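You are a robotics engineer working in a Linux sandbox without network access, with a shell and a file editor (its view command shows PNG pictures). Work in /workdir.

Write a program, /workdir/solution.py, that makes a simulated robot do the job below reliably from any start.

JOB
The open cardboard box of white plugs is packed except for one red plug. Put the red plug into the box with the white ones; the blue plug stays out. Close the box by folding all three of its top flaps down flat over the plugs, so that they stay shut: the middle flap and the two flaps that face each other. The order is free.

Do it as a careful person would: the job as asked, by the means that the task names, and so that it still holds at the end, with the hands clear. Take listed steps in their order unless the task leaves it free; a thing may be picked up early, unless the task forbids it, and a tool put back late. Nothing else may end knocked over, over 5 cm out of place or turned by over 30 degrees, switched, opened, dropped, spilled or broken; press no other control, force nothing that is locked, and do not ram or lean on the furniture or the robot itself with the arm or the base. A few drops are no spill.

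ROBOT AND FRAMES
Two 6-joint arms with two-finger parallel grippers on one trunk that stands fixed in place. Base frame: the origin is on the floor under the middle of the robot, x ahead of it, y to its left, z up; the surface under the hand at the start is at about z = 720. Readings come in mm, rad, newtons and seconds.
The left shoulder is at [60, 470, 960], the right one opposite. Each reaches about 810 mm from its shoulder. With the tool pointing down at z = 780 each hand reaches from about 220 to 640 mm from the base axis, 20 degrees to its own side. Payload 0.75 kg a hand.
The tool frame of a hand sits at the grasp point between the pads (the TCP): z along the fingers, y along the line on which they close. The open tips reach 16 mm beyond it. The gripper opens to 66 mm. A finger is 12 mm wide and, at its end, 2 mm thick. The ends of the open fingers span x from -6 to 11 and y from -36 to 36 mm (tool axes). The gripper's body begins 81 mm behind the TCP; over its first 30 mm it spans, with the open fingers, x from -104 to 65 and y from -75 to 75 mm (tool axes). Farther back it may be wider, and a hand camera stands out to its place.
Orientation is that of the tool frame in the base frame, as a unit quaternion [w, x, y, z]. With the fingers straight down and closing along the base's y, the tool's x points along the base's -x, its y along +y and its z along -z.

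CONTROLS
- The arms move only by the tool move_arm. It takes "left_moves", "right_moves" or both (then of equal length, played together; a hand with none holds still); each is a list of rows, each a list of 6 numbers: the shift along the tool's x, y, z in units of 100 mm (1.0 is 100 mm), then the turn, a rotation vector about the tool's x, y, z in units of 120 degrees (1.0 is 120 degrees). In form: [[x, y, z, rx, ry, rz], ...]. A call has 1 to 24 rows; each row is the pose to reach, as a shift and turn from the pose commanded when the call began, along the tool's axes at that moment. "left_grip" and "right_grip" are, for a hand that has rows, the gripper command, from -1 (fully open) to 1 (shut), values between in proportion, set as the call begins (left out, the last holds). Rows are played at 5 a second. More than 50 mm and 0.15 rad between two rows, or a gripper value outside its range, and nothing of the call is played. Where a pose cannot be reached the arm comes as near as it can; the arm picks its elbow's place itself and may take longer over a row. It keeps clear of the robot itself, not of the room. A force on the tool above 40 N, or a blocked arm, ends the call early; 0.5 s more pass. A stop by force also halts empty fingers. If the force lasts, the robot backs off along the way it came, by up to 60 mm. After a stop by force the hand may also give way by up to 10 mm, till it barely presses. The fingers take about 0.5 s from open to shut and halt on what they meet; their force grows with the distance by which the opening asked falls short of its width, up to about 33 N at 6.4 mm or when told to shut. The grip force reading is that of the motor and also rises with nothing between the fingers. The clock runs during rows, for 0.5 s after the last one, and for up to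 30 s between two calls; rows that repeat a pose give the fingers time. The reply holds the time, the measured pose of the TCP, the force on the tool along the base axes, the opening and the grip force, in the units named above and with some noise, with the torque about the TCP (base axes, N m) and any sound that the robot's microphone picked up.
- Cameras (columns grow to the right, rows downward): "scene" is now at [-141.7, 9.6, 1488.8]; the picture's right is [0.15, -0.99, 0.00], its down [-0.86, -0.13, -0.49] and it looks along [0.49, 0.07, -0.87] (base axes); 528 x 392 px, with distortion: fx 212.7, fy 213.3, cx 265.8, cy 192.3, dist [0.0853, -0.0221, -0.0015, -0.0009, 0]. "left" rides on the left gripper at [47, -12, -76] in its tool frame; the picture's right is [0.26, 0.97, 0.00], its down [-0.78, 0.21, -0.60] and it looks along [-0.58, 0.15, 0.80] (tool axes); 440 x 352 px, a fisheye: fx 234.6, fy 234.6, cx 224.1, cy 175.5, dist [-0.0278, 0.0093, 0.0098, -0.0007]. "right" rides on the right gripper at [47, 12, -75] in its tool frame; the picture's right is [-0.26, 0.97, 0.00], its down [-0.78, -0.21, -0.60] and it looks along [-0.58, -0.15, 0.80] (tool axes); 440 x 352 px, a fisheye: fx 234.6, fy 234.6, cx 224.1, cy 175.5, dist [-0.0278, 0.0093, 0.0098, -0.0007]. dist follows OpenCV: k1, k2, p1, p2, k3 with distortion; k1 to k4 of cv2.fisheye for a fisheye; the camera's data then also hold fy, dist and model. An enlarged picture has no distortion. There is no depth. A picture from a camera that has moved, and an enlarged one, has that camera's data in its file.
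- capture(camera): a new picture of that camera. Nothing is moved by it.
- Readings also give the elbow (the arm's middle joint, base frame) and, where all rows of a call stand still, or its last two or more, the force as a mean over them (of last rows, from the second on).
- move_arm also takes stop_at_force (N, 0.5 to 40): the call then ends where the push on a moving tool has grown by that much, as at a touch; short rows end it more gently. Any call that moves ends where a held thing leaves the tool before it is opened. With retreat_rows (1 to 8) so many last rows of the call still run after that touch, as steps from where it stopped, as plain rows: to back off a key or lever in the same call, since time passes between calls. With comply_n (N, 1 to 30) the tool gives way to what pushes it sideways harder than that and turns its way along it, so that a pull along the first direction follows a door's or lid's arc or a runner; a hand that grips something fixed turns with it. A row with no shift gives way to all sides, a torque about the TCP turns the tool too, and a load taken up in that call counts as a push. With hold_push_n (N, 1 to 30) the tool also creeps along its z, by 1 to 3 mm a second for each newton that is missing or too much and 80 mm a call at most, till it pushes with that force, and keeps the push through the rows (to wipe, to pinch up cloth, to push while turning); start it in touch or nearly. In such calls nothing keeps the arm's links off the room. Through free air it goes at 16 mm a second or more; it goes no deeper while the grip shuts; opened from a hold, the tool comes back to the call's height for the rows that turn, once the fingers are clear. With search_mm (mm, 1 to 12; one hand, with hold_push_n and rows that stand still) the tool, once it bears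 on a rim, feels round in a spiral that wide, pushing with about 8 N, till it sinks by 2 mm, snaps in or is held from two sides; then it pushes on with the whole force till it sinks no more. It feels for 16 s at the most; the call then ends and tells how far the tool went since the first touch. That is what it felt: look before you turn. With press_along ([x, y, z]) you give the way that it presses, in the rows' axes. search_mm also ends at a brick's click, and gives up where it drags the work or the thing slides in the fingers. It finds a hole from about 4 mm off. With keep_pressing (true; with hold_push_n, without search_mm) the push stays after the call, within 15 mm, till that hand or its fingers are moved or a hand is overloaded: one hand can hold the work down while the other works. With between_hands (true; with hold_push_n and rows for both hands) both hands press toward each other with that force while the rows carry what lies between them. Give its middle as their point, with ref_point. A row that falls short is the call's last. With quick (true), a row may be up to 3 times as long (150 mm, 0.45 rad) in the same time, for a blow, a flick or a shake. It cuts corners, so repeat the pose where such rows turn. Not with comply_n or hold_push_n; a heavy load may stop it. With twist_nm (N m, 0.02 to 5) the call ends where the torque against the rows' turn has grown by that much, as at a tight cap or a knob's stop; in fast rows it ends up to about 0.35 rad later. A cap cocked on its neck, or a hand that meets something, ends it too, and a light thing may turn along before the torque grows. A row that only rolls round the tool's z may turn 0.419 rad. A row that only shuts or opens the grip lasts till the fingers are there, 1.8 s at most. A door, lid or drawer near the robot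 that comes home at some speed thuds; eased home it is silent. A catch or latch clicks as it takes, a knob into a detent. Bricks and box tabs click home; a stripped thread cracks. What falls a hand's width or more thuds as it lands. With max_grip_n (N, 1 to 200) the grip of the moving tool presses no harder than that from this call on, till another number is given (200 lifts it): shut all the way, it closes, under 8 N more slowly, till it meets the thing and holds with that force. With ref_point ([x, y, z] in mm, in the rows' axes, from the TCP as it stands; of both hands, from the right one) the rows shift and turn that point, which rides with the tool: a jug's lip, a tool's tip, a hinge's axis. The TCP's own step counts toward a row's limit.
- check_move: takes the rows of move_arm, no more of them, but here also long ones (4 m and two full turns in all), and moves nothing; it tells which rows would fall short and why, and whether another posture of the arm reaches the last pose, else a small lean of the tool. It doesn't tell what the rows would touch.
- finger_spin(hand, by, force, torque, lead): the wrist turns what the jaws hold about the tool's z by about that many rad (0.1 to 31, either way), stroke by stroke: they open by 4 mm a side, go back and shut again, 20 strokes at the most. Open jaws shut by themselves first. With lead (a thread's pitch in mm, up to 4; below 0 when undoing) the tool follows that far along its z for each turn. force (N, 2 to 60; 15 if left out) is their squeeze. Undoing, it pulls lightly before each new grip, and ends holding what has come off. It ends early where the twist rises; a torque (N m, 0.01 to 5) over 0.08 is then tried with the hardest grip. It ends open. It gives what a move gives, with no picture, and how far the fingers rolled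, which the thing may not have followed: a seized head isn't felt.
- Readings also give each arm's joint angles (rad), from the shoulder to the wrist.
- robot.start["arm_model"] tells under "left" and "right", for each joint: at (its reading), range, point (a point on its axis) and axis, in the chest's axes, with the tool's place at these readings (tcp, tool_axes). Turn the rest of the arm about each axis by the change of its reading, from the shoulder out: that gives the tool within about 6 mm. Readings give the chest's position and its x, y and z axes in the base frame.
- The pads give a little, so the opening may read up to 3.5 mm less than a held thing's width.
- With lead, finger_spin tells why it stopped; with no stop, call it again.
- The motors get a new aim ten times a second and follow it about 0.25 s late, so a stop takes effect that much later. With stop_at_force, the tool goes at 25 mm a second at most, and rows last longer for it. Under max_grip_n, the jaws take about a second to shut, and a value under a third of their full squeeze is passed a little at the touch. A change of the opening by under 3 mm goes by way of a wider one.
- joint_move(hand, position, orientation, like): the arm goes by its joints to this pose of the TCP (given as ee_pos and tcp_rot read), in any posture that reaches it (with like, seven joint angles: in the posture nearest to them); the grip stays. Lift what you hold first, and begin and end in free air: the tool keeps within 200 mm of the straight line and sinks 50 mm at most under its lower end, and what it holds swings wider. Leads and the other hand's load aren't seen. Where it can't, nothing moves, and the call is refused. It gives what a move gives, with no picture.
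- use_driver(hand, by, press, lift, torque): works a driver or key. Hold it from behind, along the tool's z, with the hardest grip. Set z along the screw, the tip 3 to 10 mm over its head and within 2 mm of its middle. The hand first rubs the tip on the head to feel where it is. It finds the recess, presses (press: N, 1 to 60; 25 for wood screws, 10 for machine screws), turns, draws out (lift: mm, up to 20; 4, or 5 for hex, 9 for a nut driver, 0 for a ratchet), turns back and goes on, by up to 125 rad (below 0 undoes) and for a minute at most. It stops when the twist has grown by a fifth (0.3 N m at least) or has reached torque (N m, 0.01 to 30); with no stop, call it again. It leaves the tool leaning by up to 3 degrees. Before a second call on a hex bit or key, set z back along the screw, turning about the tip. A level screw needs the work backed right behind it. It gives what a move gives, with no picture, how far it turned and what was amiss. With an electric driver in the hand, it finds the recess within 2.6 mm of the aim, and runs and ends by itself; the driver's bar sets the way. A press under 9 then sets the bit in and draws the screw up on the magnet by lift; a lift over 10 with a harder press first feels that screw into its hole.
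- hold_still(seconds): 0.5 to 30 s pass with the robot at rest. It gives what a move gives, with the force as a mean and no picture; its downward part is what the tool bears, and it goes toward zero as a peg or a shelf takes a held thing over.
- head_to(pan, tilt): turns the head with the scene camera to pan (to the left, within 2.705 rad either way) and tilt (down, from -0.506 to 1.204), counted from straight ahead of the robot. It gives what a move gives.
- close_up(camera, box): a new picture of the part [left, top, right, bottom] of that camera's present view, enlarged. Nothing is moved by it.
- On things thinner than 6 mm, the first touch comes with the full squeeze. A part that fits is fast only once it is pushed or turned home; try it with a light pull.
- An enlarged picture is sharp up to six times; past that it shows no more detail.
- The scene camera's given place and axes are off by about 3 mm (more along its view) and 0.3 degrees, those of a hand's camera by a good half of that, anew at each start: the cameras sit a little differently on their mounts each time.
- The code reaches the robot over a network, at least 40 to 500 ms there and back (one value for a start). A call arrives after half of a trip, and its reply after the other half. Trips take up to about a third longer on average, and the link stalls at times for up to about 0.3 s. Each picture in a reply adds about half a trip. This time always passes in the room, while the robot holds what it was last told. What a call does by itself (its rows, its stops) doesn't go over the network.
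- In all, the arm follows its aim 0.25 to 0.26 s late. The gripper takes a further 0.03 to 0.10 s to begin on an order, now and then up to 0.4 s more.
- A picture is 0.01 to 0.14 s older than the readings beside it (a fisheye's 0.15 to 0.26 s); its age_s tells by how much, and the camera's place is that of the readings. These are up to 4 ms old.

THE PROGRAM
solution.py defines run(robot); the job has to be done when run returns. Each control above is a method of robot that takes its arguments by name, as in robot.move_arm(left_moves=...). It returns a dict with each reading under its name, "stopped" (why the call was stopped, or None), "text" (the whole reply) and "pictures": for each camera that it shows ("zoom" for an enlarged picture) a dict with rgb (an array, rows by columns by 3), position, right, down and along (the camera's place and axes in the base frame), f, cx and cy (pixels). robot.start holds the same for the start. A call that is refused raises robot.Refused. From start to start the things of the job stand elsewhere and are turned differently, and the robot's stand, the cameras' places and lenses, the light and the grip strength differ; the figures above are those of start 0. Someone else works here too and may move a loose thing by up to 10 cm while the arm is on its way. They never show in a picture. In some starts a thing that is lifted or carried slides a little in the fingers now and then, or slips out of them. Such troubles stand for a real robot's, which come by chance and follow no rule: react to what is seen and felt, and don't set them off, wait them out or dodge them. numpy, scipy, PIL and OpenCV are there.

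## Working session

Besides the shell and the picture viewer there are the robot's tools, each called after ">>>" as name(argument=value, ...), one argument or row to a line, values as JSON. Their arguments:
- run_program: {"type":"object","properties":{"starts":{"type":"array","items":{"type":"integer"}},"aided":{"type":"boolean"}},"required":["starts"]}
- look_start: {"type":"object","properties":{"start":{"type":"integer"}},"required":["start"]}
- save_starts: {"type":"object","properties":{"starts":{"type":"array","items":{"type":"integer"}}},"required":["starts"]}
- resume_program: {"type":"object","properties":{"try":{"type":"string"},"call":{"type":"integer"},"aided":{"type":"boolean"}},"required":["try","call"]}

Start 0 reads:
time: 0.0
left_ee_pos: [262.2, 125.2, 1077.3]
left_tcp_rot: [-0.003, 0.0, 1.0, 0.006]
left_contact_force: [-0.1, -0.1, 0.6]
left_torque: [-0.02, -0.01, 0.02]
left_finger_gap: 66.1
left_gripper_force: 0.0
left_joint angles: [1.04, 0.15, 0.0, 1.323, 0.0, 1.682, 1.04]
left_elbow: [113.1, 379.9, 1248.0]
right_ee_pos: [339.8, -97.5, 1024.1]
right_tcp_rot: [-0.005, -0.001, 1.0, -0.005]
right_contact_force: [-0.3, 0.2, -0.6]
right_torque: [0.0, -0.02, 0.01]
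right_finger_gap: 66.1
right_gripper_force: 0.1
right_joint angles: [0.925, 0.391, 0.0, 1.15, 0.003, 1.616, 0.923]
right_elbow: [161.8, -335.1, 1215.1]
chest position: [-0.0, -0.1, 959.9]
chest axes: [[1.0, 0.0, 0.0], [0.0, 1.0, 0.0], [0.0, 0.0, 1.0]]
head pan, tilt: [0.147, 1.058]
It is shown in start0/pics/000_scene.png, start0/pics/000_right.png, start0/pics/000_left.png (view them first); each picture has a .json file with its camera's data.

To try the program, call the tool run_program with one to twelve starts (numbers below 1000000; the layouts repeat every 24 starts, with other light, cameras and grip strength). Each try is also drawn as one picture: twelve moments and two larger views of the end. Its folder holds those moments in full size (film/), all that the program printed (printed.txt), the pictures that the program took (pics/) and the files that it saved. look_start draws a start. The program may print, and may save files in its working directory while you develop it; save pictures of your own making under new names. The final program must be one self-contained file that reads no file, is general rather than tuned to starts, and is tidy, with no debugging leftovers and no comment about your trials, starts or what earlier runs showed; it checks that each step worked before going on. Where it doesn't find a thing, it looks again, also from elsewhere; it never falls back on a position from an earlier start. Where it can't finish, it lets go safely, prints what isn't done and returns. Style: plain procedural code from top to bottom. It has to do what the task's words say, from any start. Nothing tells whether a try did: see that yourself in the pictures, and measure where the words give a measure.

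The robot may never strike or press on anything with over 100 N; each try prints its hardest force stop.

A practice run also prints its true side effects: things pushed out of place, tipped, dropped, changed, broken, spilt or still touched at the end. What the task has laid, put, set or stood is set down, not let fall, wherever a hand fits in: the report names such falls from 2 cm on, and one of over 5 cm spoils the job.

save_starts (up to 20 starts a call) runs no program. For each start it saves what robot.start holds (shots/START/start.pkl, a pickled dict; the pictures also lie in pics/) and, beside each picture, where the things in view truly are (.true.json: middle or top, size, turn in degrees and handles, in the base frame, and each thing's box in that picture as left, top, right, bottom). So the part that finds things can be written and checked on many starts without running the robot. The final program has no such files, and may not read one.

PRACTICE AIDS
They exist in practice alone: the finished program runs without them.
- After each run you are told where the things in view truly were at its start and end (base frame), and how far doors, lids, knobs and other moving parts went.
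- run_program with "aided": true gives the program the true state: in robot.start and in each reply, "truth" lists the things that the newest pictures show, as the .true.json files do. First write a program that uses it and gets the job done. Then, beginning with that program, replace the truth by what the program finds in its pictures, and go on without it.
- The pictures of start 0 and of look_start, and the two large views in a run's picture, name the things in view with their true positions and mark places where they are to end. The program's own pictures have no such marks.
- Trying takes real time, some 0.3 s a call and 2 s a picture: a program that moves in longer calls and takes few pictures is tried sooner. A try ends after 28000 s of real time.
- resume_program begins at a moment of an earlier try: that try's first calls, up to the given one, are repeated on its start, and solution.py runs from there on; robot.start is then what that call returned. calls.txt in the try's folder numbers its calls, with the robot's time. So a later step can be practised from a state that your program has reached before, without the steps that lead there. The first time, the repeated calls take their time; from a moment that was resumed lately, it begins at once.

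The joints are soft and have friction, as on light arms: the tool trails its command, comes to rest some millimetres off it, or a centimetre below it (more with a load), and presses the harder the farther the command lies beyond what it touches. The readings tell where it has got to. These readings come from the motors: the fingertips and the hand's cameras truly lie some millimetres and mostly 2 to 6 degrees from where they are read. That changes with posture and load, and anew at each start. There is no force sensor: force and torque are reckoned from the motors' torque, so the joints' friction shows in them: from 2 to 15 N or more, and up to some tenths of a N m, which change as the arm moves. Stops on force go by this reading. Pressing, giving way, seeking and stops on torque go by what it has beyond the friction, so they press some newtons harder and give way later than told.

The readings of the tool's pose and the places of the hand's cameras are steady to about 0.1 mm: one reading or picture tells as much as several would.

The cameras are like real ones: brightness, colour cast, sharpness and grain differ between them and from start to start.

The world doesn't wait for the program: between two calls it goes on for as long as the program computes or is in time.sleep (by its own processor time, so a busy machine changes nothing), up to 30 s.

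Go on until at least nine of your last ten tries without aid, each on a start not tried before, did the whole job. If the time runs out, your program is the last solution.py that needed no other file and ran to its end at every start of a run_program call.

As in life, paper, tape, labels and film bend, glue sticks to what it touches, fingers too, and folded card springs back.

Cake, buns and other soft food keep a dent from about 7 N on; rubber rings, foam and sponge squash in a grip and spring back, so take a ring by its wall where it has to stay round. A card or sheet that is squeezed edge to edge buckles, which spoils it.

```bash
cd /workdir; ls -laR . | head -50; for f in start0/pics/*.json; do echo $f; cat $f; echo; done; nproc; free -g; python3 -c "import cv2, numpy, scipy; print(cv2.__version__, numpy.__version__, scipy.__version__)"; python3 --version; pip list 2>/dev/null
```

```text
.:
total 16
drwxr-xr-x  4 agent agent 4096 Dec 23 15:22 .
drwxr-xr-x 22 root  root  4096 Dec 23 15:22 ..
drwxr-xr-x  2 agent agent 4096 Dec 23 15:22 pics
drwxr-xr-x  3 agent agent 4096 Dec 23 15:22 start0

./pics:
total 8
drwxr-xr-x 2 agent agent 4096 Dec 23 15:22 .
drwxr-xr-x 4 agent agent 4096 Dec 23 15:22 ..

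./start0:
total 12
drwxr-xr-x 3 agent agent 4096 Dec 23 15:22 .
drwxr-xr-x 4 agent agent 4096 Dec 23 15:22 ..
drwxr-xr-x 2 agent agent 4096 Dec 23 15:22 pics

./start0/pics:
total 844
drwxr-xr-x 2 agent agent   4096 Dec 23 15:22 .
drwxr-xr-x 3 agent agent   4096 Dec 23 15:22 ..
-rw-r--r-- 1 agent agent    273 Jan  1  1970 000_left.json
-rw-r--r-- 1 agent agent 243752 Jan  1  1970 000_left.png
-rw-r--r-- 1 agent agent    273 Jan  1  1970 000_right.json
-rw-r--r-- 1 agent agent 253911 Jan  1  1970 000_right.png
-rw-r--r-- 1 agent agent    274 Jan  1  1970 000_scene.json
-rw-r--r-- 1 agent agent 341118 Jan  1  1970 000_scene.png
start0/pics/000_left.json
{"position": [214.9, 111.8, 1152.2], "right": [-0.2565, 0.9664, 0.0121], "down": [0.7785, 0.1992, 0.5952], "along": [0.5729, 0.1621, -0.8035], "f": 234.6, "cx": 224.1, "cy": 175.5, "fy": 234.6, "dist": [-0.0278, 0.0093, 0.0098, -0.0007], "model": "fisheye", "age_s": 0.212}
start0/pics/000_right.json
{"position": [292.7, -85.0, 1099.3], "right": [0.254, 0.9672, -0.013], "down": [0.7818, -0.1974, 0.5914], "along": [0.5694, -0.1604, -0.8063], "f": 234.6, "cx": 224.1, "cy": 175.5, "fy": 234.6, "dist": [-0.0278, 0.0093, 0.0098, -0.0007], "model": "fisheye", "age_s": 0.212}
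start0/pics/000_scene.json
{"position": [-141.7, 9.6, 1488.8], "right": [0.1452, -0.9894, 0.0], "down": [-0.862, -0.1265, -0.4908], "along": [0.4856, 0.0713, -0.8713], "f": 212.7, "cx": 265.8, "cy": 192.3, "fy": 213.3, "dist": [0.0853, -0.0221, -0.0015, -0.0009, 0], "model": "radial", "age_s": 0.052}
2
               total        used        free      shared  buff/cache   available
Mem:               3           0           3           0           0           3
Swap:              0           0           0
4.12.0 2.3.5 1.16.1
Python 3.13.15
```

View /workdir/start0/pics/000_scene.png

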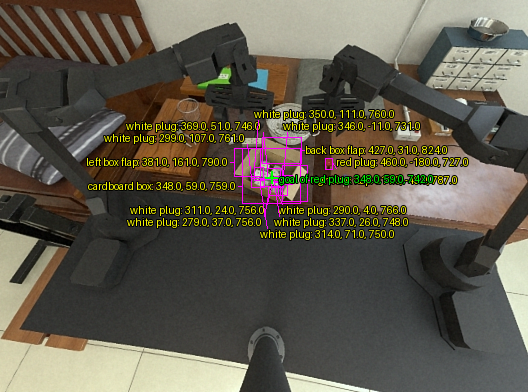

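View /workdir/start0/pics/000_right.png

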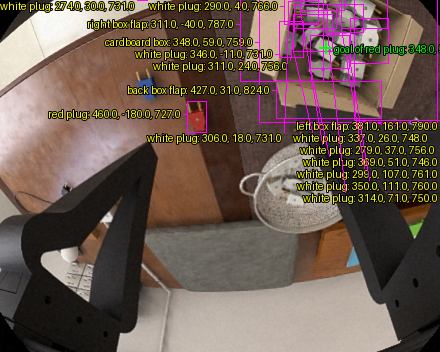

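View /workdir/start0/pics/000_left.png

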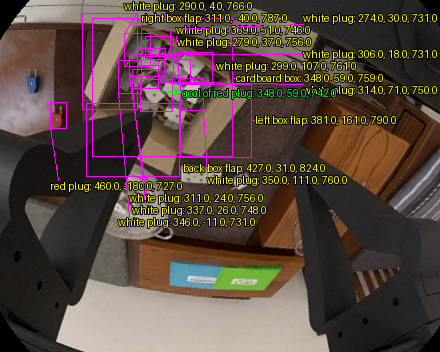

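>>> save_starts(
  starts=[0,1,2,3,4,5,6,7,8,9,10,11,12,13,14,15,16,17,18,19],
)

```text
shots/0: start.pkl, pics/000_scene.true.json, pics/000_right.true.json, pics/000_left.true.json
shots/1: start.pkl, pics/000_scene.true.json, pics/000_right.true.json, pics/000_left.true.json
shots/2: start.pkl, pics/000_scene.true.json, pics/000_right.true.json, pics/000_left.true.json
shots/3: start.pkl, pics/000_scene.true.json, pics/000_right.true.json, pics/000_left.true.json
shots/4: start.pkl, pics/000_scene.true.json, pics/000_right.true.json, pics/000_left.true.json
shots/5: start.pkl, pics/000_scene.true.json, pics/000_right.true.json, pics/000_left.true.json
shots/6: start.pkl, pics/000_scene.true.json, pics/000_right.true.json, pics/000_left.true.json
shots/7: start.pkl, pics/000_scene.true.json, pics/000_right.true.json, pics/000_left.true.json
shots/8: start.pkl, pics/000_scene.true.json, pics/000_right.true.json, pics/000_left.true.json
shots/9: start.pkl, pics/000_scene.true.json, pics/000_right.true.json, pics/000_left.true.json
shots/10: start.pkl, pics/000_scene.true.json, pics/000_right.true.json, pics/000_left.true.json
shots/11: start.pkl, pics/000_scene.true.json, pics/000_right.true.json, pics/000_left.true.json
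shots/12: start.pkl, pics/000_scene.true.json, pics/000_right.true.json, pics/000_left.true.json
shots/13: start.pkl, pics/000_scene.true.json, pics/000_right.true.json, pics/000_left.true.json
shots/14: start.pkl, pics/000_scene.true.json, pics/000_right.true.json, pics/000_left.true.json
shots/15: start.pkl, pics/000_scene.true.json, pics/000_right.true.json, pics/000_left.true.json
shots/16: start.pkl, pics/000_scene.true.json, pics/000_right.true.json, pics/000_left.true.json
shots/17: start.pkl, pics/000_scene.true.json, pics/000_right.true.json, pics/000_left.true.json
shots/18: start.pkl, pics/000_scene.true.json, pics/000_right.true.json, pics/000_left.true.json
shots/19: start.pkl, pics/000_scene.true.json, pics/000_right.true.json, pics/000_left.true.json
```

>>> look_start(
  start=1,
)

```text
time: 0.0
left_ee_pos: [324.6, 141.7, 1058.8]
left_tcp_rot: [-0.003, 0.001, 1.0, 0.004]
left_contact_force: [0.3, 0.9, 0.8]
left_torque: [0.03, 0.03, -0.01]
left_finger_gap: 65.9
left_gripper_force: 0.0
left_joint angles: [0.894, 0.223, 0.0, 1.285, 0.0, 1.646, 0.892]
left_elbow: [138.0, 372.9, 1239.0]
right_ee_pos: [337.3, -108.3, 984.1]
right_tcp_rot: [-0.002, 0.0, 1.0, -0.004]
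right_contact_force: [-0.4, 0.0, -0.8]
right_torque: [0.07, -0.04, -0.02]
right_finger_gap: 65.9
right_gripper_force: 0.1
right_joint angles: [0.918, 0.354, 0.0, 1.339, -0.002, 1.459, 0.916]
right_elbow: [156.9, -343.0, 1221.0]
chest position: [0.0, 0.3, 960.2]
chest axes: [[1.0, -0.0002, 0.0], [0.0002, 1.0, 0.0], [0.0, 0.0, 1.0]]
head pan, tilt: [-0.265, 1.005]
pictures: runs/002_start1/pics/000_scene.png, runs/002_start1/pics/000_right.png, runs/002_start1/pics/000_left.png
```

>>> save_starts(
  starts=[20,21,22,23,24,25,26,27,28,29,30,31,32,33,34,35,36,37,38,39],
)

```text
shots/20: start.pkl, pics/000_scene.true.json, pics/000_right.true.json, pics/000_left.true.json
shots/21: start.pkl, pics/000_scene.true.json, pics/000_right.true.json, pics/000_left.true.json
shots/22: start.pkl, pics/000_scene.true.json, pics/000_right.true.json, pics/000_left.true.json
shots/23: start.pkl, pics/000_scene.true.json, pics/000_right.true.json, pics/000_left.true.json
shots/24: start.pkl, pics/000_scene.true.json, pics/000_right.true.json, pics/000_left.true.json
shots/25: start.pkl, pics/000_scene.true.json, pics/000_right.true.json, pics/000_left.true.json
shots/26: start.pkl, pics/000_scene.true.json, pics/000_right.true.json, pics/000_left.true.json
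shots/27: start.pkl, pics/000_scene.true.json, pics/000_right.true.json, pics/000_left.true.json
shots/28: start.pkl, pics/000_scene.true.json, pics/000_right.true.json, pics/000_left.true.json
shots/29: start.pkl, pics/000_scene.true.json, pics/000_right.true.json, pics/000_left.true.json
shots/30: start.pkl, pics/000_scene.true.json, pics/000_right.true.json, pics/000_left.true.json
shots/31: start.pkl, pics/000_scene.true.json, pics/000_right.true.json, pics/000_left.true.json
shots/32: start.pkl, pics/000_scene.true.json, pics/000_right.true.json, pics/000_left.true.json
shots/33: start.pkl, pics/000_scene.true.json, pics/000_right.true.json, pics/000_left.true.json
shots/34: start.pkl, pics/000_scene.true.json, pics/000_right.true.json, pics/000_left.true.json
shots/35: start.pkl, pics/000_scene.true.json, pics/000_right.true.json, pics/000_left.true.json
shots/36: start.pkl, pics/000_scene.true.json, pics/000_right.true.json, pics/000_left.true.json
shots/37: start.pkl, pics/000_scene.true.json, pics/000_right.true.json, pics/000_left.true.json
shots/38: start.pkl, pics/000_scene.true.json, pics/000_right.true.json, pics/000_left.true.json
shots/39: start.pkl, pics/000_scene.true.json, pics/000_right.true.json, pics/000_left.true.json
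```

```bash
cd /workdir; ls shots/0 shots/0/pics; cat shots/0/pics/000_scene.true.json; echo; python3 -c "
import pickle
d=pickle.load(open('shots/0/start.pkl','rb'))
for k,v in d.items():
    if k=='pictures':
        for c,p in v.items(): print(c,{a:(b if a!='rgb' else b.shape) for a,b in p.items()})
    else: print(k,repr(v))
"
```

```text
shots/0:
pics
start.pkl

shots/0/pics:
000_left.json
000_left.png
000_left.true.json
000_right.json
000_right.png
000_right.true.json
000_scene.json
000_scene.png
000_scene.true.json
{"time_s": 0.0, "things": [{"name": "red plug", "centre": [460.0, -180.0, 727.0], "size": [29.0, 15.0, 54.0], "yaw": -90.0, "tilt": 90, "foot_top_z": [720.0, 735.0], "box": [325, 158, 332, 169]}, {"name": "cardboard box", "centre": [348.0, 59.0, 759.0], "size": [172.0, 160.0, 78.0], "yaw": -109.0, "tilt": 0, "foot_top_z": [720.0, 798.0], "box": [242, 148, 300, 203]}, {"name": "back box flap", "centre": [427.0, 31.0, 824.0], "moves": "turns", "axis": [0.33, 0.94, 0.0], "pivot": [423.0, 33.0, 797.0], "now": 100.0, "shut_open": [0.0, 100.0], "box": [262, 137, 301, 163]}, {"name": "left box flap", "centre": [381.0, 161.0, 790.0], "moves": "turns", "axis": [-0.94, 0.33, 0.0], "pivot": [376.0, 140.0, 799.0], "now": 204.3, "shut_open": [0.0, 204.0], "box": [234, 148, 260, 176]}, {"name": "right box flap", "centre": [311.0, -40.0, 787.0], "moves": "turns", "axis": [0.94, -0.33, 0.0], "pivot": [320.0, -22.0, 799.0], "now": 212.3, "shut_open": [0.0, 212.0], "box": [282, 165, 307, 201]}, {"name": "white plug", "centre": [290.0, 4.0, 766.0], "size": [29.0, 15.0, 54.0], "yaw": 89.0, "tilt": 83, "foot_top_z": [747.0, 785.0], "box": [278, 182, 287, 195]}, {"name": "white plug", "centre": [311.0, 24.0, 756.0], "size": [29.0, 15.0, 54.0], "yaw": 3.0, "tilt": 86, "foot_top_z":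 [738.0, 774.0], "box": [271, 181, 283, 187]}, {"name": "white plug", "centre": [337.0, 26.0, 748.0], "size": [29.0, 15.0, 54.0], "yaw": 85.0, "tilt": 108, "foot_top_z": [725.0, 772.0], "box": [274, 176, 285, 182]}, {"name": "white plug", "centre": [346.0, -11.0, 731.0], "size": [29.0, 15.0, 54.0], "yaw": -109.0, "tilt": 90, "foot_top_z": [724.0, 739.0], "box": [283, 175, 292, 184]}, {"name": "white plug", "centre": [279.0, 37.0, 756.0], "size": [29.0, 15.0, 54.0], "yaw": -180.0, "tilt": 112, "foot_top_z": [739.0, 773.0], "box": [268, 186, 280, 195]}, {"name": "white plug", "centre": [369.0, 51.0, 746.0], "size": [29.0, 15.0, 54.0], "yaw": 143.0, "tilt": 90, "foot_top_z": [739.0, 754.0], "box": [267, 168, 280, 179]}, {"name": "white plug", "centre": [299.0, 107.0, 761.0], "size": [29.0, 15.0, 54.0], "yaw": 152.0, "tilt": 90, "foot_top_z": [754.0, 769.0], "box": [251, 178, 264, 187]}, {"name": "white plug", "centre": [306.0, 18.0, 731.0], "size": [29.0, 15.0, 54.0], "yaw": -14.0, "tilt": 90, "foot_top_z": [724.0, 739.0]}, {"name": "white plug", "centre": [274.0, 30.0, 731.0], "size": [29.0, 15.0, 54.0], "yaw": 163.0, "tilt": 90, "foot_top_z": [724.0, 739.0]}, {"name": "white plug", "centre": [350.0, 111.0, 760.0], "size": [29.0, 15.0, 54.0], "yaw": 81.0, "tilt": 86, "foot_top_z": [749.0, 772.0], "box": [254, 167, 263, 180]}, {"name": "white plug", "centre": [314.0, 71.0, 750.0], "size": [29.0, 15.0, 54.0], "yaw": -25.0, "tilt": 93, "foot_top_z": [732.0, 768.0], "box": [260, 179, 274, 186]}]}
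stopped None
text 'time: 0.0\nleft_ee_pos: [262.2, 125.2, 1077.3]\nleft_tcp_rot: [-0.003, 0.0, 1.0, 0.006]\nleft_contact_force: [-0.1, -0.1, 0.6]\nleft_torque: [-0.02, -0.01, 0.02]\nleft_finger_gap: 66.1\nleft_gripper_force: 0.0\nleft_joint angles: [1.04, 0.15, 0.0, 1.323, 0.0, 1.682, 1.04]\nleft_elbow: [113.1, 379.9, 1248.0]\nright_ee_pos: [339.8, -97.5, 1024.1]\nright_tcp_rot: [-0.005, -0.001, 1.0, -0.005]\nright_contact_force: [-0.3, 0.2, -0.6]\nright_torque: [0.0, -0.02, 0.01]\nright_finger_gap: 66.1\nright_gripper_force: 0.1\nright_joint angles: [0.925, 0.391, 0.0, 1.15, 0.003, 1.616, 0.923]\nright_elbow: [161.8, -335.1, 1215.1]\nchest position: [-0.0, -0.1, 959.9]\nchest axes: [[1.0, 0.0, 0.0], [0.0, 1.0, 0.0], [0.0, 0.0, 1.0]]\nhead pan, tilt: [0.147, 1.058]'
time 0.0
left_ee_pos [262.2, 125.2, 1077.3]
left_tcp_rot [-0.003, 0.0, 1.0, 0.006]
left_contact_force [-0.1, -0.1, 0.6]
left_torque [-0.02, -0.01, 0.02]
left_finger_gap 66.1
left_gripper_force 0.0
left_joint angles [1.04, 0.15, 0.0, 1.323, 0.0, 1.682, 1.04]
left_elbow [113.1, 379.9, 1248.0]
right_ee_pos [339.8, -97.5, 1024.1]
right_tcp_rot [-0.005, -0.001, 1.0, -0.005]
right_contact_force [-0.3, 0.2, -0.6]
right_torque [0.0, -0.02, 0.01]
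right_finger_gap 66.1
right_gripper_force 0.1
right_joint angles [0.925, 0.391, 0.0, 1.15, 0.003, 1.616, 0.923]
right_elbow [161.8, -335.1, 1215.1]
chest position [-0.0, -0.1, 959.9]
chest axes [[1.0, 0.0, 0.0], [0.0, 1.0, 0.0], [0.0, 0.0, 1.0]]
head pan, tilt [0.147, 1.058]
scene {'position': array([-141.7,    9.6, 1488.8]), 'right': array([ 0.1452, -0.9894,  0.    ]), 'down': array([-0.862 , -0.1265, -0.4908]), 'along': array([ 0.4856,  0.0713, -0.8713]), 'f': 212.7, 'cx': 265.8, 'cy': 192.3, 'fy': 213.3, 'dist': array([ 0.0853, -0.0221, -0.0015, -0.0009,  0.    ]), 'model': 'radial', 'age_s': 0.052, 'rgb': (392, 528, 3)}
right {'position': array([ 292.7,  -85. , 1099.3]), 'right': array([ 0.254 ,  0.9672, -0.013 ]), 'down': array([ 0.7818, -0.1974,  0.5914]), 'along': array([ 0.5694, -0.1604, -0.8063]), 'f': 234.6, 'cx': 224.1, 'cy': 175.5, 'fy': 234.6, 'dist': array([-0.0278,  0.0093,  0.0098, -0.0007]), 'model': 'fisheye', 'age_s': 0.212, 'rgb': (352, 440, 3)}
left {'position': array([ 214.9,  111.8, 1152.2]), 'right': array([-0.2565,  0.9664,  0.0121]), 'down': array([0.7785, 0.1992, 0.5952]), 'along': array([ 0.5729,  0.1621, -0.8035]), 'f': 234.6, 'cx': 224.1, 'cy': 175.5, 'fy': 234.6, 'dist': array([-0.0278,  0.0093,  0.0098, -0.0007]), 'model': 'fisheye', 'age_s': 0.212, 'rgb': (352, 440, 3)}
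arm_model {'left': {'at': [1.04057, 0.15045, 0.0, 1.32296, -0.00017, 1.68197, 1.03969], 'range': [[-3.05433, 3.05433], [-1.81514, 1.22173], [0.0, 0.0], [0.03491, 3.10669], [-3.05433, 3.05433], [-1.8326, 2.19911], [-3.05433, 3.05433]], 'point': [[60.0, 470.0, -48.0], [60.0, 470.0, 0.0], [60.0, 470.0, 0.0], [112.5, 380.4, 287.7], [213.2, 208.7, 307.1], [263.5, 122.8, 316.9], [262.8, 124.1, 212.1]], 'axis': [[0.0, 0.0, -1.0], [0.8627, 0.5057, 0.0], [0.0, 0.0, 0.0], [0.8627, 0.5057, 0.0], [-0.5033, 0.8586, -0.0972], [0.8627, 0.5057, 0.0001], [0.0069, -0.012, 0.9999]], 'slides': [False, False, False, False, False, False, False], 'tcp': [262.2, 125.2, 117.1], 'tool_axes': [[-1.0, 0.0001, 0.0061], [0.0002, 0.9999, 0.012], [-0.0061, 0.012, -0.9999]]}, 'right': {'at': [0.92537, 0.39026, 0.0, 1.15087, 0.00332, 1.61565, 0.92345], 'range': [[-3.05433, 3.05433], [-1.81514, 1.22173], [0.0, 0.0], [0.03491, 3.10669], [-3.05433, 3.05433], [-1.8326, 2.19911], [-3.05433, 3.05433]], 'point': [[60.0, -470.0, -48.1], [60.0, -470.0, 0.0], [60.0, -470.0, 0.0], [161.8, -334.8, 254.8], [282.0, -175.1, 260.7], [342.1, -95.3, 263.7], [340.9, -96.3, 159.0]], 'axis': [[0.0, 0.0, 1.0], [-0.7989, 0.6015, 0.0], [0.0, 0.0, 0.0], [-0.7989, 0.6015, 0.0], [0.6012, 0.7985, 0.0297], [-0.7989, 0.6014, 0.0034], [-0.0118, -0.01, -0.9999]], 'slides': [False, False, False, False, False, False, False], 'tcp': [339.8, -97.3, 64.0], 'tool_axes': [[-0.9999, -0.0013, 0.011], [-0.0014, 0.9999, -0.01], [-0.011, -0.01, -0.9999]]}}
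```

```bash
cd /workdir; mkdir -p dev; cat > dev/summ.py <<'E'
import json,pickle,numpy as np
for s in range(40):
    T={}
    nw=0
    for c in ['scene','left','right']:
        t=json.load(open(f'shots/{s}/pics/000_{c}.true.json'))['things']
        nw=max(nw,sum(x['name']=='white plug' for x in t))
        for x in t:
            if x['name']!='white plug': T[x['name']]=x
            else: T.setdefault('w',[]).append(x['foot_top_z'][1])
    b=T['cardboard box']; r=T.get('red plug')
    print(s,'box',b['centre'],b['size'],b['yaw'],b['foot_top_z'],'| red',r and (r['centre'],r['size'],r['yaw'],r['tilt']),'nw',nw,max(T['w']))
    print('     ',[(k[:5],v['now'],v['pivot'],v['axis'][:2]) for k,v in T.items() if 'flap' in k],[k for k in T if 'flap' not in k and k not in('w','cardboard box','red plug')])
E
python3 dev/summ.py
cat > dev/mont.py <<'E'
import cv2,numpy as np,sys
def mont(files,out,cols,scale=1,crop=None):
    ims=[cv2.imread(f) if isinstance(f,str) else f for f in files]
    if crop: ims=[i[crop[1]:crop[3],crop[0]:crop[2]] for i in ims]
    ims=[cv2.resize(i,None,fx=scale,fy=scale,interpolation=cv2.INTER_CUBIC if scale>1 else cv2.INTER_AREA) for i in ims]
    h=max(i.shape[0] for i in ims);w=max(i.shape[1] for i in ims)
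    rows=(len(ims)+cols-1)//cols
    M=np.zeros((h*rows,w*cols,3),np.uint8)
    for k,i in enumerate(ims):
        M[k//cols*h:k//cols*h+i.shape[0],k%cols*w:k%cols*w+i.shape[1]]=i
    cv2.imwrite(out,M)
if __name__=='__main__':
    mont(sys.argv[4:],sys.argv[1],int(sys.argv[2]),float(sys.argv[3]))
E
python3 dev/mont.py dev/m.png 3 1 $(for s in 0 1 2 3 4 5 6 7 8; do echo shots/$s/pics/000_scene.png; done)
```

```text
0 box [348.0, 59.0, 759.0] [172.0, 160.0, 78.0] -109.0 [720.0, 798.0] | red ([460.0, -180.0, 727.0], [29.0, 15.0, 54.0], -90.0, 90) nw 11 785.0
      [('back ', 100.0, [423.0, 33.0, 797.0], [0.33, 0.94]), ('left ', 204.3, [376.0, 140.0, 799.0], [-0.94, 0.33]), ('right', 212.3, [320.0, -22.0, 799.0], [0.94, -0.33])] []
1 box [341.0, 57.0, 759.0] [172.0, 160.0, 78.0] -80.0 [720.0, 798.0] | red ([460.0, -180.0, 727.0], [29.0, 15.0, 54.0], -90.0, 90) nw 11 785.0
      [('back ', 100.0, [419.0, 71.0, 797.0], [-0.18, 0.98]), ('left ', 204.3, [326.0, 142.0, 799.0], [-0.98, -0.18]), ('right', 212.3, [356.0, -28.0, 799.0], [0.98, 0.18])] []
2 box [336.0, 117.0, 759.0] [172.0, 160.0, 78.0] -114.0 [720.0, 798.0] | red ([460.0, -130.0, 727.0], [29.0, 15.0, 54.0], -90.0, 90) nw 10 785.0
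      [('back ', 100.0, [408.0, 85.0, 797.0], [0.4, 0.91]), ('left ', 204.3, [371.0, 196.0, 799.0], [-0.91, 0.4]), ('right', 212.3, [301.0, 38.0, 799.0], [0.91, -0.4])] ['steel pliers']
3 box [336.0, 77.0, 759.0] [172.0, 160.0, 78.0] -96.0 [720.0, 798.0] | red ([460.0, -180.0, 727.0], [29.0, 15.0, 54.0], -90.0, 90) nw 10 785.0
      [('back ', 100.0, [415.0, 69.0, 797.0], [0.1, 0.99]), ('left ', 204.3, [345.0, 163.0, 799.0], [-0.99, 0.1]), ('right', 212.3, [327.0, -9.0, 799.0], [0.99, -0.1])] ['blue plug']
4 box [385.0, 43.0, 759.0] [172.0, 160.0, 78.0] -87.0 [720.0, 798.0] | red ([510.0, -180.0, 727.0], [29.0, 15.0, 54.0], -90.0, 90) nw 11 785.0
      [('back ', 100.0, [464.0, 48.0, 797.0], [-0.06, 1.0]), ('left ', 204.3, [380.0, 129.0, 799.0], [-1.0, -0.06]), ('right', 212.3, [390.0, -43.0, 799.0], [1.0, 0.06])] []
5 box [353.0, 99.0, 759.0] [172.0, 160.0, 78.0] -101.0 [720.0, 798.0] | red ([460.0, -130.0, 727.0], [29.0, 15.0, 54.0], -90.0, 90) nw 10 785.0
      [('back ', 100.0, [431.0, 84.0, 797.0], [0.19, 0.98]), ('left ', 204.3, [370.0, 183.0, 799.0], [-0.98, 0.19]), ('right', 212.3, [336.0, 14.0, 799.0], [0.98, -0.19])] ['blue plug']
6 box [354.0, 84.0, 759.0] [172.0, 160.0, 78.0] -88.0 [720.0, 798.0] | red ([460.0, -130.0, 727.0], [29.0, 15.0, 54.0], -90.0, 90) nw 6 785.0
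      [('back ', 100.0, [433.0, 87.0, 797.0], [-0.03, 1.0]), ('left ', 204.3, [351.0, 170.0, 799.0], [-1.0, -0.03]), ('right', 212.3, [357.0, -2.0, 799.0], [1.0, 0.03])] ['steel pliers', 'pliers handle', 'glass cup', 'insulating tape roll', 'plug cover']
7 box [283.0, 87.0, 759.0] [172.0, 160.0, 78.0] -91.0 [720.0, 798.0] | red ([410.0, -130.0, 727.0], [29.0, 15.0, 54.0], -90.0, 90) nw 7 785.0
      [('back ', 100.0, [362.0, 86.0, 797.0], [0.01, 1.0]), ('left ', 204.3, [284.0, 173.0, 799.0], [-1.0, 0.01]), ('right', 212.3, [282.0, 1.0, 799.0], [1.0, -0.01])] ['steel pliers', 'pliers handle', 'plug cover', 'three-way socket block']
8 box [370.0, 78.0, 759.0] [172.0, 160.0, 78.0] -91.0 [720.0, 798.0] | red ([460.0, -180.0, 727.0], [29.0, 15.0, 54.0], -90.0, 90) nw 9 785.0
      [('back ', 100.0, [449.0, 77.0, 797.0], [0.02, 1.0]), ('left ', 204.3, [371.0, 164.0, 799.0], [-1.0, 0.02]), ('right', 212.3, [368.0, -8.0, 799.0], [1.0, -0.02])] ['steel pliers', 'pliers handle']
9 box [326.0, 63.0, 759.0] [172.0, 160.0, 78.0] -107.0 [720.0, 798.0] | red ([460.0, -130.0, 727.0], [29.0, 15.0, 54.0], -90.0, 90) nw 11 785.0
      [('back ', 100.0, [402.0, 40.0, 797.0], [0.29, 0.96]), ('left ', 204.3, [351.0, 146.0, 799.0], [-0.96, 0.29]), ('right', 212.3, [301.0, -20.0, 799.0], [0.96, -0.29])] []
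10 box [334.0, 54.0, 759.0] [172.0, 160.0, 78.0] -91.0 [720.0, 798.0] | red ([460.0, -130.0, 727.0], [29.0, 15.0, 54.0], -90.0, 90) nw 10 785.0
      [('back ', 100.0, [413.0, 52.0, 797.0], [0.03, 1.0]), ('left ', 204.3, [336.0, 140.0, 799.0], [-1.0, 0.03]), ('right', 212.3, [332.0, -32.0, 799.0], [1.0, -0.03])] ['blue plug']
11 box [280.0, 75.0, 759.0] [172.0, 160.0, 78.0] -92.0 [720.0, 798.0] | red ([410.0, -180.0, 727.0], [29.0, 15.0, 54.0], -90.0, 90) nw 8 785.0
      [('back ', 100.0, [359.0, 72.0, 797.0], [0.04, 1.0]), ('left ', 204.3, [283.0, 161.0, 799.0], [-1.0, 0.04]), ('right', 212.3, [277.0, -11.0, 799.0], [1.0, -0.04])] ['steel pliers', 'pliers handle', 'glass cup']
12 box [387.0, 66.0, 759.0] [172.0, 160.0, 78.0] -76.0 [720.0, 798.0] | red ([510.0, -180.0, 727.0], [29.0, 15.0, 54.0], -90.0, 90) nw 11 785.0
      [('back ', 100.0, [464.0, 85.0, 797.0], [-0.24, 0.97]), ('left ', 204.3, [366.0, 150.0, 799.0], [-0.97, -0.24]), ('right', 212.3, [408.0, -18.0, 799.0], [0.97, 0.24])] []
13 box [342.0, 73.0, 759.0] [172.0, 160.0, 78.0] -103.0 [720.0, 798.0] | red ([460.0, -130.0, 727.0], [29.0, 15.0, 54.0], -90.0, 90) nw 9 785.0
      [('back ', 100.0, [419.0, 55.0, 797.0], [0.23, 0.97]), ('left ', 204.3, [362.0, 157.0, 799.0], [-0.97, 0.23]), ('right', 212.3, [322.0, -11.0, 799.0], [0.97, -0.23])] ['blue plug', 'steel pliers']
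14 box [359.0, 43.0, 759.0] [172.0, 160.0, 78.0] -85.0 [720.0, 798.0] | red ([460.0, -180.0, 727.0], [29.0, 15.0, 54.0], -90.0, 90) nw 11 785.0
      [('back ', 100.0, [438.0, 50.0, 797.0], [-0.09, 1.0]), ('left ', 204.3, [351.0, 129.0, 799.0], [-1.0, -0.09]), ('right', 212.3, [367.0, -43.0, 799.0], [1.0, 0.09])] []
15 box [330.0, -13.0, 759.0] [172.0, 160.0, 78.0] -70.0 [720.0, 798.0] | red ([460.0, -230.0, 727.0], [29.0, 15.0, 54.0], -90.0, 90) nw 11 772.0
      [('back ', 100.0, [404.0, 14.0, 797.0], [-0.35, 0.94]), ('left ', 204.3, [300.0, 68.0, 799.0], [-0.94, -0.35]), ('right', 212.3, [360.0, -94.0, 799.0], [0.94, 0.35])] []
16 box [383.0, 73.0, 759.0] [172.0, 160.0, 78.0] -74.0 [720.0, 798.0] | red ([510.0, -180.0, 727.0], [29.0, 15.0, 54.0], -90.0, 90) nw 11 785.0
      [('back ', 100.0, [459.0, 94.0, 797.0], [-0.27, 0.96]), ('left ', 204.3, [360.0, 156.0, 799.0], [-0.96, -0.27]), ('right', 212.3, [406.0, -10.0, 799.0], [0.96, 0.27])] []
17 box [341.0, 68.0, 759.0] [172.0, 160.0, 78.0] -107.0 [720.0, 798.0] | red ([460.0, -130.0, 727.0], [29.0, 15.0, 54.0], -90.0, 90) nw 10 785.0
      [('back ', 100.0, [417.0, 45.0, 797.0], [0.29, 0.96]), ('left ', 204.3, [366.0, 150.0, 799.0], [-0.96, 0.29]), ('right', 212.3, [316.0, -14.0, 799.0], [0.96, -0.29])] ['blue plug']
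18 box [385.0, 24.0, 759.0] [172.0, 160.0, 78.0] -66.0 [720.0, 798.0] | red ([510.0, -180.0, 727.0], [29.0, 15.0, 54.0], -90.0, 90) nw 11 785.0
      [('back ', 100.0, [457.0, 56.0, 797.0], [-0.41, 0.91]), ('left ', 204.3, [350.0, 103.0, 799.0], [-0.91, -0.41]), ('right', 212.3, [420.0, -55.0, 799.0], [0.91, 0.41])] []
19 box [331.0, 71.0, 759.0] [172.0, 160.0, 78.0] -86.0 [720.0, 798.0] | red ([460.0, -230.0, 727.0], [29.0, 15.0, 54.0], -90.0, 90) nw 9 785.0
      [('back ', 100.0, [410.0, 76.0, 797.0], [-0.07, 1.0]), ('left ', 204.3, [325.0, 157.0, 799.0], [-1.0, -0.07]), ('right', 212.3, [337.0, -15.0, 799.0], [1.0, 0.07])] ['steel pliers', 'pliers handle']
20 box [364.0, 52.0, 759.0] [172.0, 160.0, 78.0] -85.0 [720.0, 798.0] | red ([510.0, -180.0, 727.0], [29.0, 15.0, 54.0], -90.0, 90) nw 10 785.0
      [('back ', 100.0, [443.0, 59.0, 797.0], [-0.09, 1.0]), ('left ', 204.3, [356.0, 138.0, 799.0], [-1.0, -0.09]), ('right', 212.3, [372.0, -34.0, 799.0], [1.0, 0.09])] ['blue plug']
21 box [285.0, 22.0, 759.0] [172.0, 160.0, 78.0] -90.0 [720.0, 798.0] | red ([410.0, -180.0, 727.0], [29.0, 15.0, 54.0], -90.0, 90) nw 9 785.0
      [('back ', 100.0, [364.0, 22.0, 797.0], [0.0, 1.0]), ('left ', 204.3, [285.0, 108.0, 799.0], [-1.0, 0.0]), ('right', 212.3, [285.0, -64.0, 799.0], [1.0, 0.0])] ['three-way socket block', 'blue plug']
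22 box [322.0, 3.0, 759.0] [172.0, 160.0, 78.0] -90.0 [720.0, 798.0] | red ([410.0, -230.0, 727.0], [29.0, 15.0, 54.0], -90.0, 90) nw 5 772.0
      [('back ', 100.0, [401.0, 3.0, 797.0], [0.01, 1.0]), ('left ', 204.3, [322.0, 89.0, 799.0], [-1.0, 0.01]), ('right', 212.3, [322.0, -83.0, 799.0], [1.0, -0.01])] ['steel pliers', 'pliers handle', 'plug cover', 'glass cup', 'three-way socket block', 'lead plug']
23 box [275.0, 57.0, 759.0] [172.0, 160.0, 78.0] -89.0 [720.0, 798.0] | red ([410.0, -180.0, 727.0], [29.0, 15.0, 54.0], -90.0, 90) nw 10 785.0
      [('back ', 100.0, [354.0, 58.0, 797.0], [-0.01, 1.0]), ('left ', 204.3, [274.0, 143.0, 799.0], [-1.0, -0.01]), ('right', 212.3, [276.0, -29.0, 799.0], [1.0, 0.01])] ['blue plug']
24 box [348.0, 59.0, 759.0] [172.0, 160.0, 78.0] -109.0 [720.0, 798.0] | red ([460.0, -180.0, 727.0], [29.0, 15.0, 54.0], -90.0, 90) nw 11 785.0
      [('back ', 100.0, [423.0, 33.0, 797.0], [0.33, 0.94]), ('left ', 204.3, [377.0, 140.0, 799.0], [-0.94, 0.33]), ('right', 212.3, [320.0, -22.0, 799.0], [0.94, -0.33])] []
25 box [341.0, 57.0, 759.0] [172.0, 160.0, 78.0] -80.0 [720.0, 798.0] | red ([460.0, -180.0, 727.0], [29.0, 15.0, 54.0], -90.0, 90) nw 11 785.0
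      [('back ', 100.0, [419.0, 71.0, 797.0], [-0.18, 0.98]), ('left ', 204.3, [326.0, 142.0, 799.0], [-0.98, -0.18]), ('right', 212.3, [356.0, -28.0, 799.0], [0.98, 0.18])] []
26 box [336.0, 117.0, 759.0] [172.0, 160.0, 78.0] -114.0 [720.0, 798.0] | red ([460.0, -130.0, 727.0], [29.0, 15.0, 54.0], -90.0, 90) nw 11 785.0
      [('back ', 100.0, [408.0, 85.0, 797.0], [0.4, 0.91]), ('left ', 204.3, [371.0, 196.0, 799.0], [-0.91, 0.4]), ('right', 212.3, [301.0, 38.0, 799.0], [0.91, -0.4])] []
27 box [336.0, 77.0, 759.0] [172.0, 160.0, 78.0] -96.0 [720.0, 798.0] | red ([460.0, -180.0, 727.0], [29.0, 15.0, 54.0], -90.0, 90) nw 10 785.0
      [('back ', 100.0, [415.0, 69.0, 797.0], [0.1, 0.99]), ('left ', 204.3, [345.0, 163.0, 799.0], [-0.99, 0.1]), ('right', 212.3, [327.0, -9.0, 799.0], [0.99, -0.1])] ['blue plug']
28 box [385.0, 43.0, 759.0] [172.0, 160.0, 78.0] -87.0 [720.0, 798.0] | red ([510.0, -180.0, 727.0], [29.0, 15.0, 54.0], -90.0, 90) nw 11 785.0
      [('back ', 100.0, [464.0, 48.0, 797.0], [-0.06, 1.0]), ('left ', 204.3, [380.0, 129.0, 799.0], [-1.0, -0.06]), ('right', 212.3, [390.0, -43.0, 799.0], [1.0, 0.06])] []
29 box [353.0, 99.0, 759.0] [172.0, 160.0, 78.0] -101.0 [720.0, 798.0] | red ([460.0, -130.0, 727.0], [29.0, 15.0, 54.0], -90.0, 90) nw 9 785.0
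      [('back ', 100.0, [431.0, 84.0, 797.0], [0.19, 0.98]), ('left ', 204.3, [370.0, 183.0, 799.0], [-0.98, 0.19]), ('right', 212.3, [336.0, 14.0, 799.0], [0.98, -0.19])] ['steel pliers', 'pliers handle']
30 box [354.0, 84.0, 759.0] [172.0, 160.0, 78.0] -88.0 [720.0, 798.0] | red ([460.0, -130.0, 727.0], [29.0, 15.0, 54.0], -90.0, 90) nw 10 785.0
      [('back ', 100.0, [433.0, 87.0, 797.0], [-0.03, 1.0]), ('left ', 204.3, [351.0, 170.0, 799.0], [-1.0, -0.03]), ('right', 212.3, [357.0, -2.0, 799.0], [1.0, 0.03])] ['blue plug']
31 box [283.0, 87.0, 759.0] [172.0, 160.0, 78.0] -91.0 [720.0, 798.0] | red ([410.0, -130.0, 727.0], [29.0, 15.0, 54.0], -90.0, 90) nw 10 785.0
      [('back ', 100.0, [362.0, 86.0, 797.0], [0.01, 1.0]), ('left ', 204.3, [284.0, 173.0, 799.0], [-1.0, 0.01]), ('right', 212.3, [282.0, 1.0, 799.0], [1.0, -0.01])] ['blue plug']
32 box [370.0, 78.0, 759.0] [172.0, 160.0, 78.0] -91.0 [720.0, 798.0] | red ([460.0, -180.0, 727.0], [29.0, 15.0, 54.0], -90.0, 90) nw 11 785.0
      [('back ', 100.0, [449.0, 77.0, 797.0], [0.02, 1.0]), ('left ', 204.3, [372.0, 164.0, 799.0], [-1.0, 0.02]), ('right', 212.3, [368.0, -8.0, 799.0], [1.0, -0.02])] []
33 box [326.0, 63.0, 759.0] [172.0, 160.0, 78.0] -107.0 [720.0, 798.0] | red ([460.0, -130.0, 727.0], [29.0, 15.0, 54.0], -90.0, 90) nw 8 785.0
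      [('back ', 100.0, [402.0, 40.0, 797.0], [0.29, 0.96]), ('left ', 204.3, [351.0, 146.0, 799.0], [-0.96, 0.29]), ('right', 212.3, [301.0, -20.0, 799.0], [0.96, -0.29])] ['blue plug', 'steel pliers', 'pliers handle']
34 box [334.0, 54.0, 759.0] [172.0, 160.0, 78.0] -92.0 [720.0, 798.0] | red ([460.0, -130.0, 727.0], [29.0, 15.0, 54.0], -90.0, 90) nw 10 785.0
      [('back ', 100.0, [413.0, 52.0, 797.0], [0.03, 1.0]), ('left ', 204.3, [336.0, 140.0, 799.0], [-1.0, 0.03]), ('right', 212.3, [332.0, -32.0, 799.0], [1.0, -0.03])] ['blue plug']
35 box [280.0, 75.0, 759.0] [172.0, 160.0, 78.0] -92.0 [720.0, 798.0] | red ([410.0, -180.0, 727.0], [29.0, 15.0, 54.0], -90.0, 90) nw 9 785.0
      [('back ', 100.0, [359.0, 72.0, 797.0], [0.04, 1.0]), ('left ', 204.3, [283.0, 161.0, 799.0], [-1.0, 0.04]), ('right', 212.3, [277.0, -11.0, 799.0], [1.0, -0.04])] ['steel pliers', 'pliers handle']
36 box [387.0, 66.0, 759.0] [172.0, 160.0, 78.0] -76.0 [720.0, 798.0] | red ([510.0, -180.0, 727.0], [29.0, 15.0, 54.0], -90.0, 90) nw 11 785.0
      [('back ', 100.0, [464.0, 85.0, 797.0], [-0.24, 0.97]), ('left ', 204.3, [366.0, 150.0, 799.0], [-0.97, -0.24]), ('right', 212.3, [408.0, -18.0, 799.0], [0.97, 0.24])] []
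37 box [342.0, 73.0, 759.0] [172.0, 160.0, 78.0] -103.0 [720.0, 798.0] | red ([460.0, -130.0, 727.0], [29.0, 15.0, 54.0], -90.0, 90) nw 11 785.0
      [('back ', 100.0, [419.0, 55.0, 797.0], [0.23, 0.97]), ('left ', 204.3, [362.0, 157.0, 799.0], [-0.97, 0.23]), ('right', 212.3, [322.0, -11.0, 799.0], [0.97, -0.23])] []
38 box [359.0, 43.0, 759.0] [172.0, 160.0, 78.0] -85.0 [720.0, 798.0] | red ([460.0, -180.0, 727.0], [29.0, 15.0, 54.0], -90.0, 90) nw 11 785.0
      [('back ', 100.0, [438.0, 50.0, 797.0], [-0.09, 1.0]), ('left ', 204.3, [351.0, 129.0, 799.0], [-1.0, -0.09]), ('right', 212.3, [367.0, -43.0, 799.0], [1.0, 0.09])] []
39 box [330.0, -13.0, 759.0] [172.0, 160.0, 78.0] -70.0 [720.0, 798.0] | red ([460.0, -230.0, 727.0], [29.0, 15.0, 54.0], -90.0, 90) nw 11 772.0
      [('back ', 100.0, [404.0, 14.0, 797.0], [-0.35, 0.94]), ('left ', 204.3, [300.0, 68.0, 799.0], [-0.94, -0.35]), ('right', 212.3, [360.0, -94.0, 799.0], [0.94, 0.35])] []
```

View /workdir/dev/m.png

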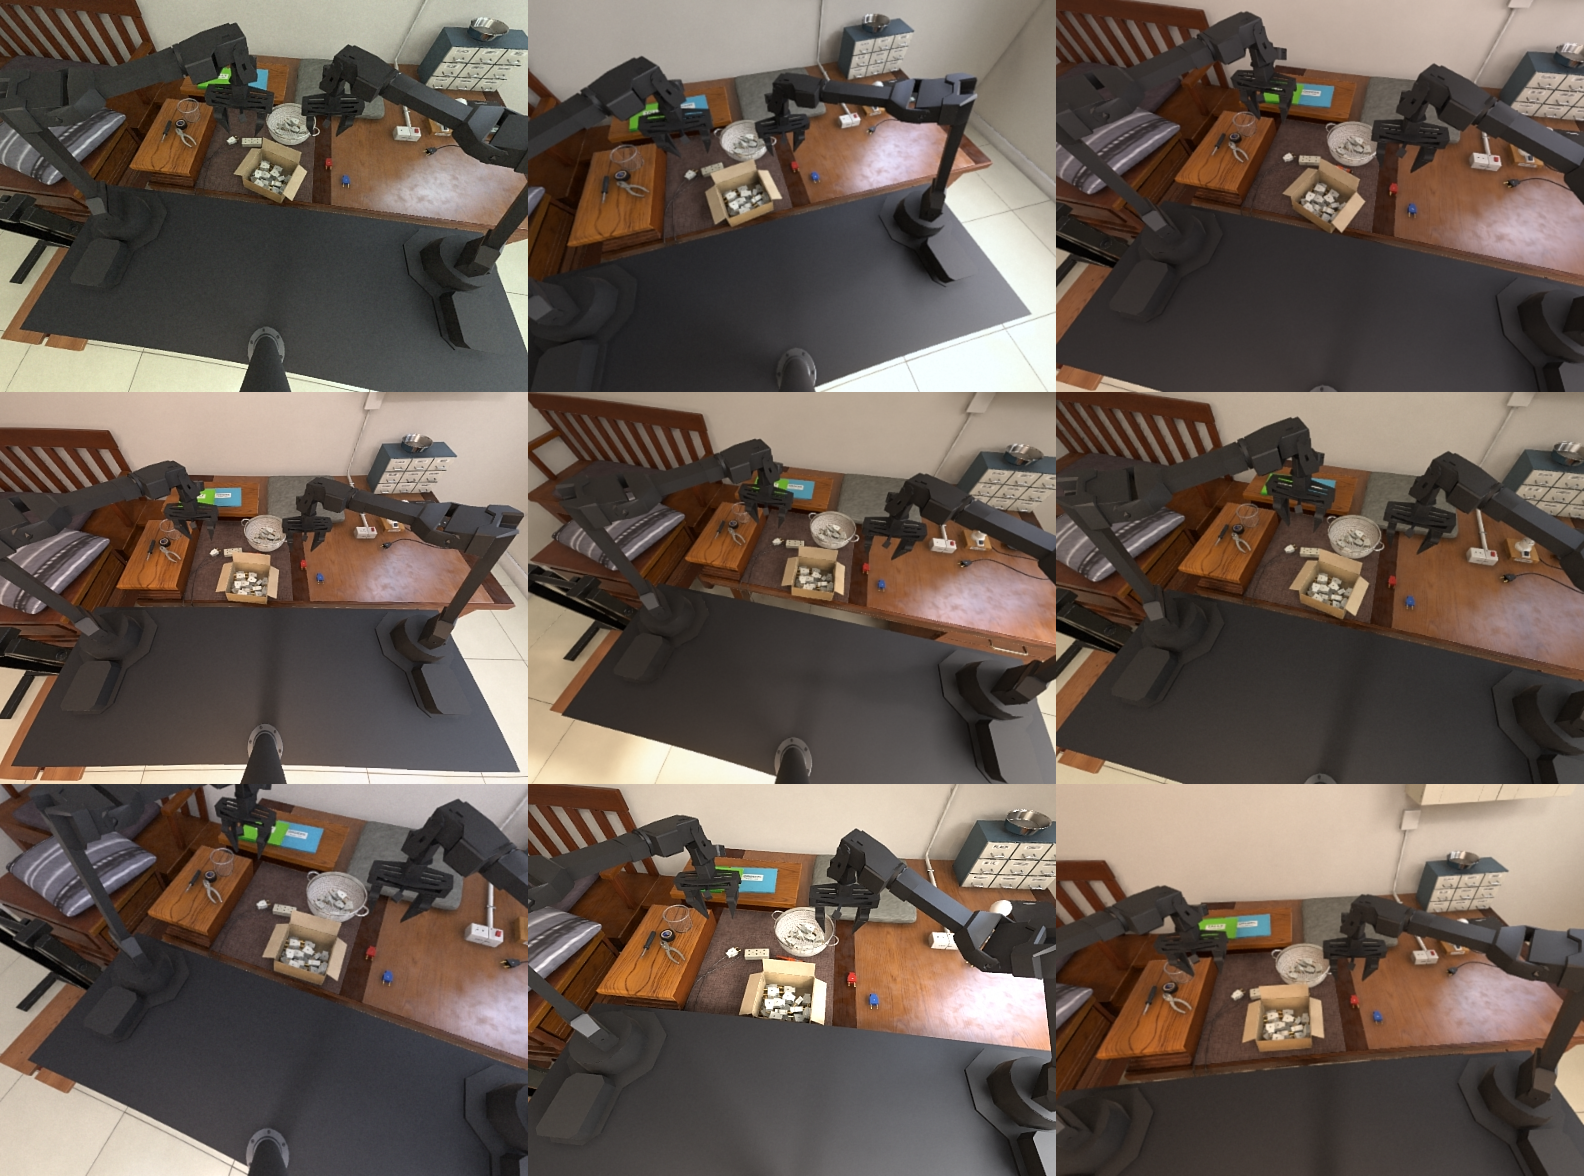

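```bash
cd /workdir; python3 dev/mont.py dev/m.png 4 1 $(for s in 0 1 2 3 4 7; do echo shots/$s/pics/000_left.png shots/$s/pics/000_right.png; done)
cat > solution.py <<'E'
import numpy as np
def run(robot):
    r=robot.head_to(pan=0.0,tilt=1.0)
    print(r['text'])
    r=robot.capture(camera='scene')
    print(r['text'])
    r=robot.close_up(camera='scene',box=[200,120,330,220])
    print(r['text'], {k:(v if k!='rgb' else v.shape) for k,v in r['pictures']['zoom'].items()})
    r=robot.close_up(camera='left',box=[60,0,280,176])
    print(r['text'], {k:(v if k!='rgb' else v.shape) for k,v in r['pictures']['zoom'].items()})
    r=robot.close_up(camera='right',box=[120,60,230,148])
    print(r['text'], {k:(v if k!='rgb' else v.shape) for k,v in r['pictures']['zoom'].items()})
    r=robot.move_arm(right_moves=[[0,0,0,0,0,0]]*2,right_grip=1)
    print(r['text'], r.keys(), r['pictures'].keys())
    r=robot.capture(camera='right')
    r=robot.check_move(right_moves=[[0,0,1,0,0,0]])
    print(r['text'], r.keys())
    r=robot.check_move(right_moves=[[0,0,1,0,0,0],[-7,0,1,0,0,0]])
    print(r['text'], r.keys())
E
```

```text
(no output)
```

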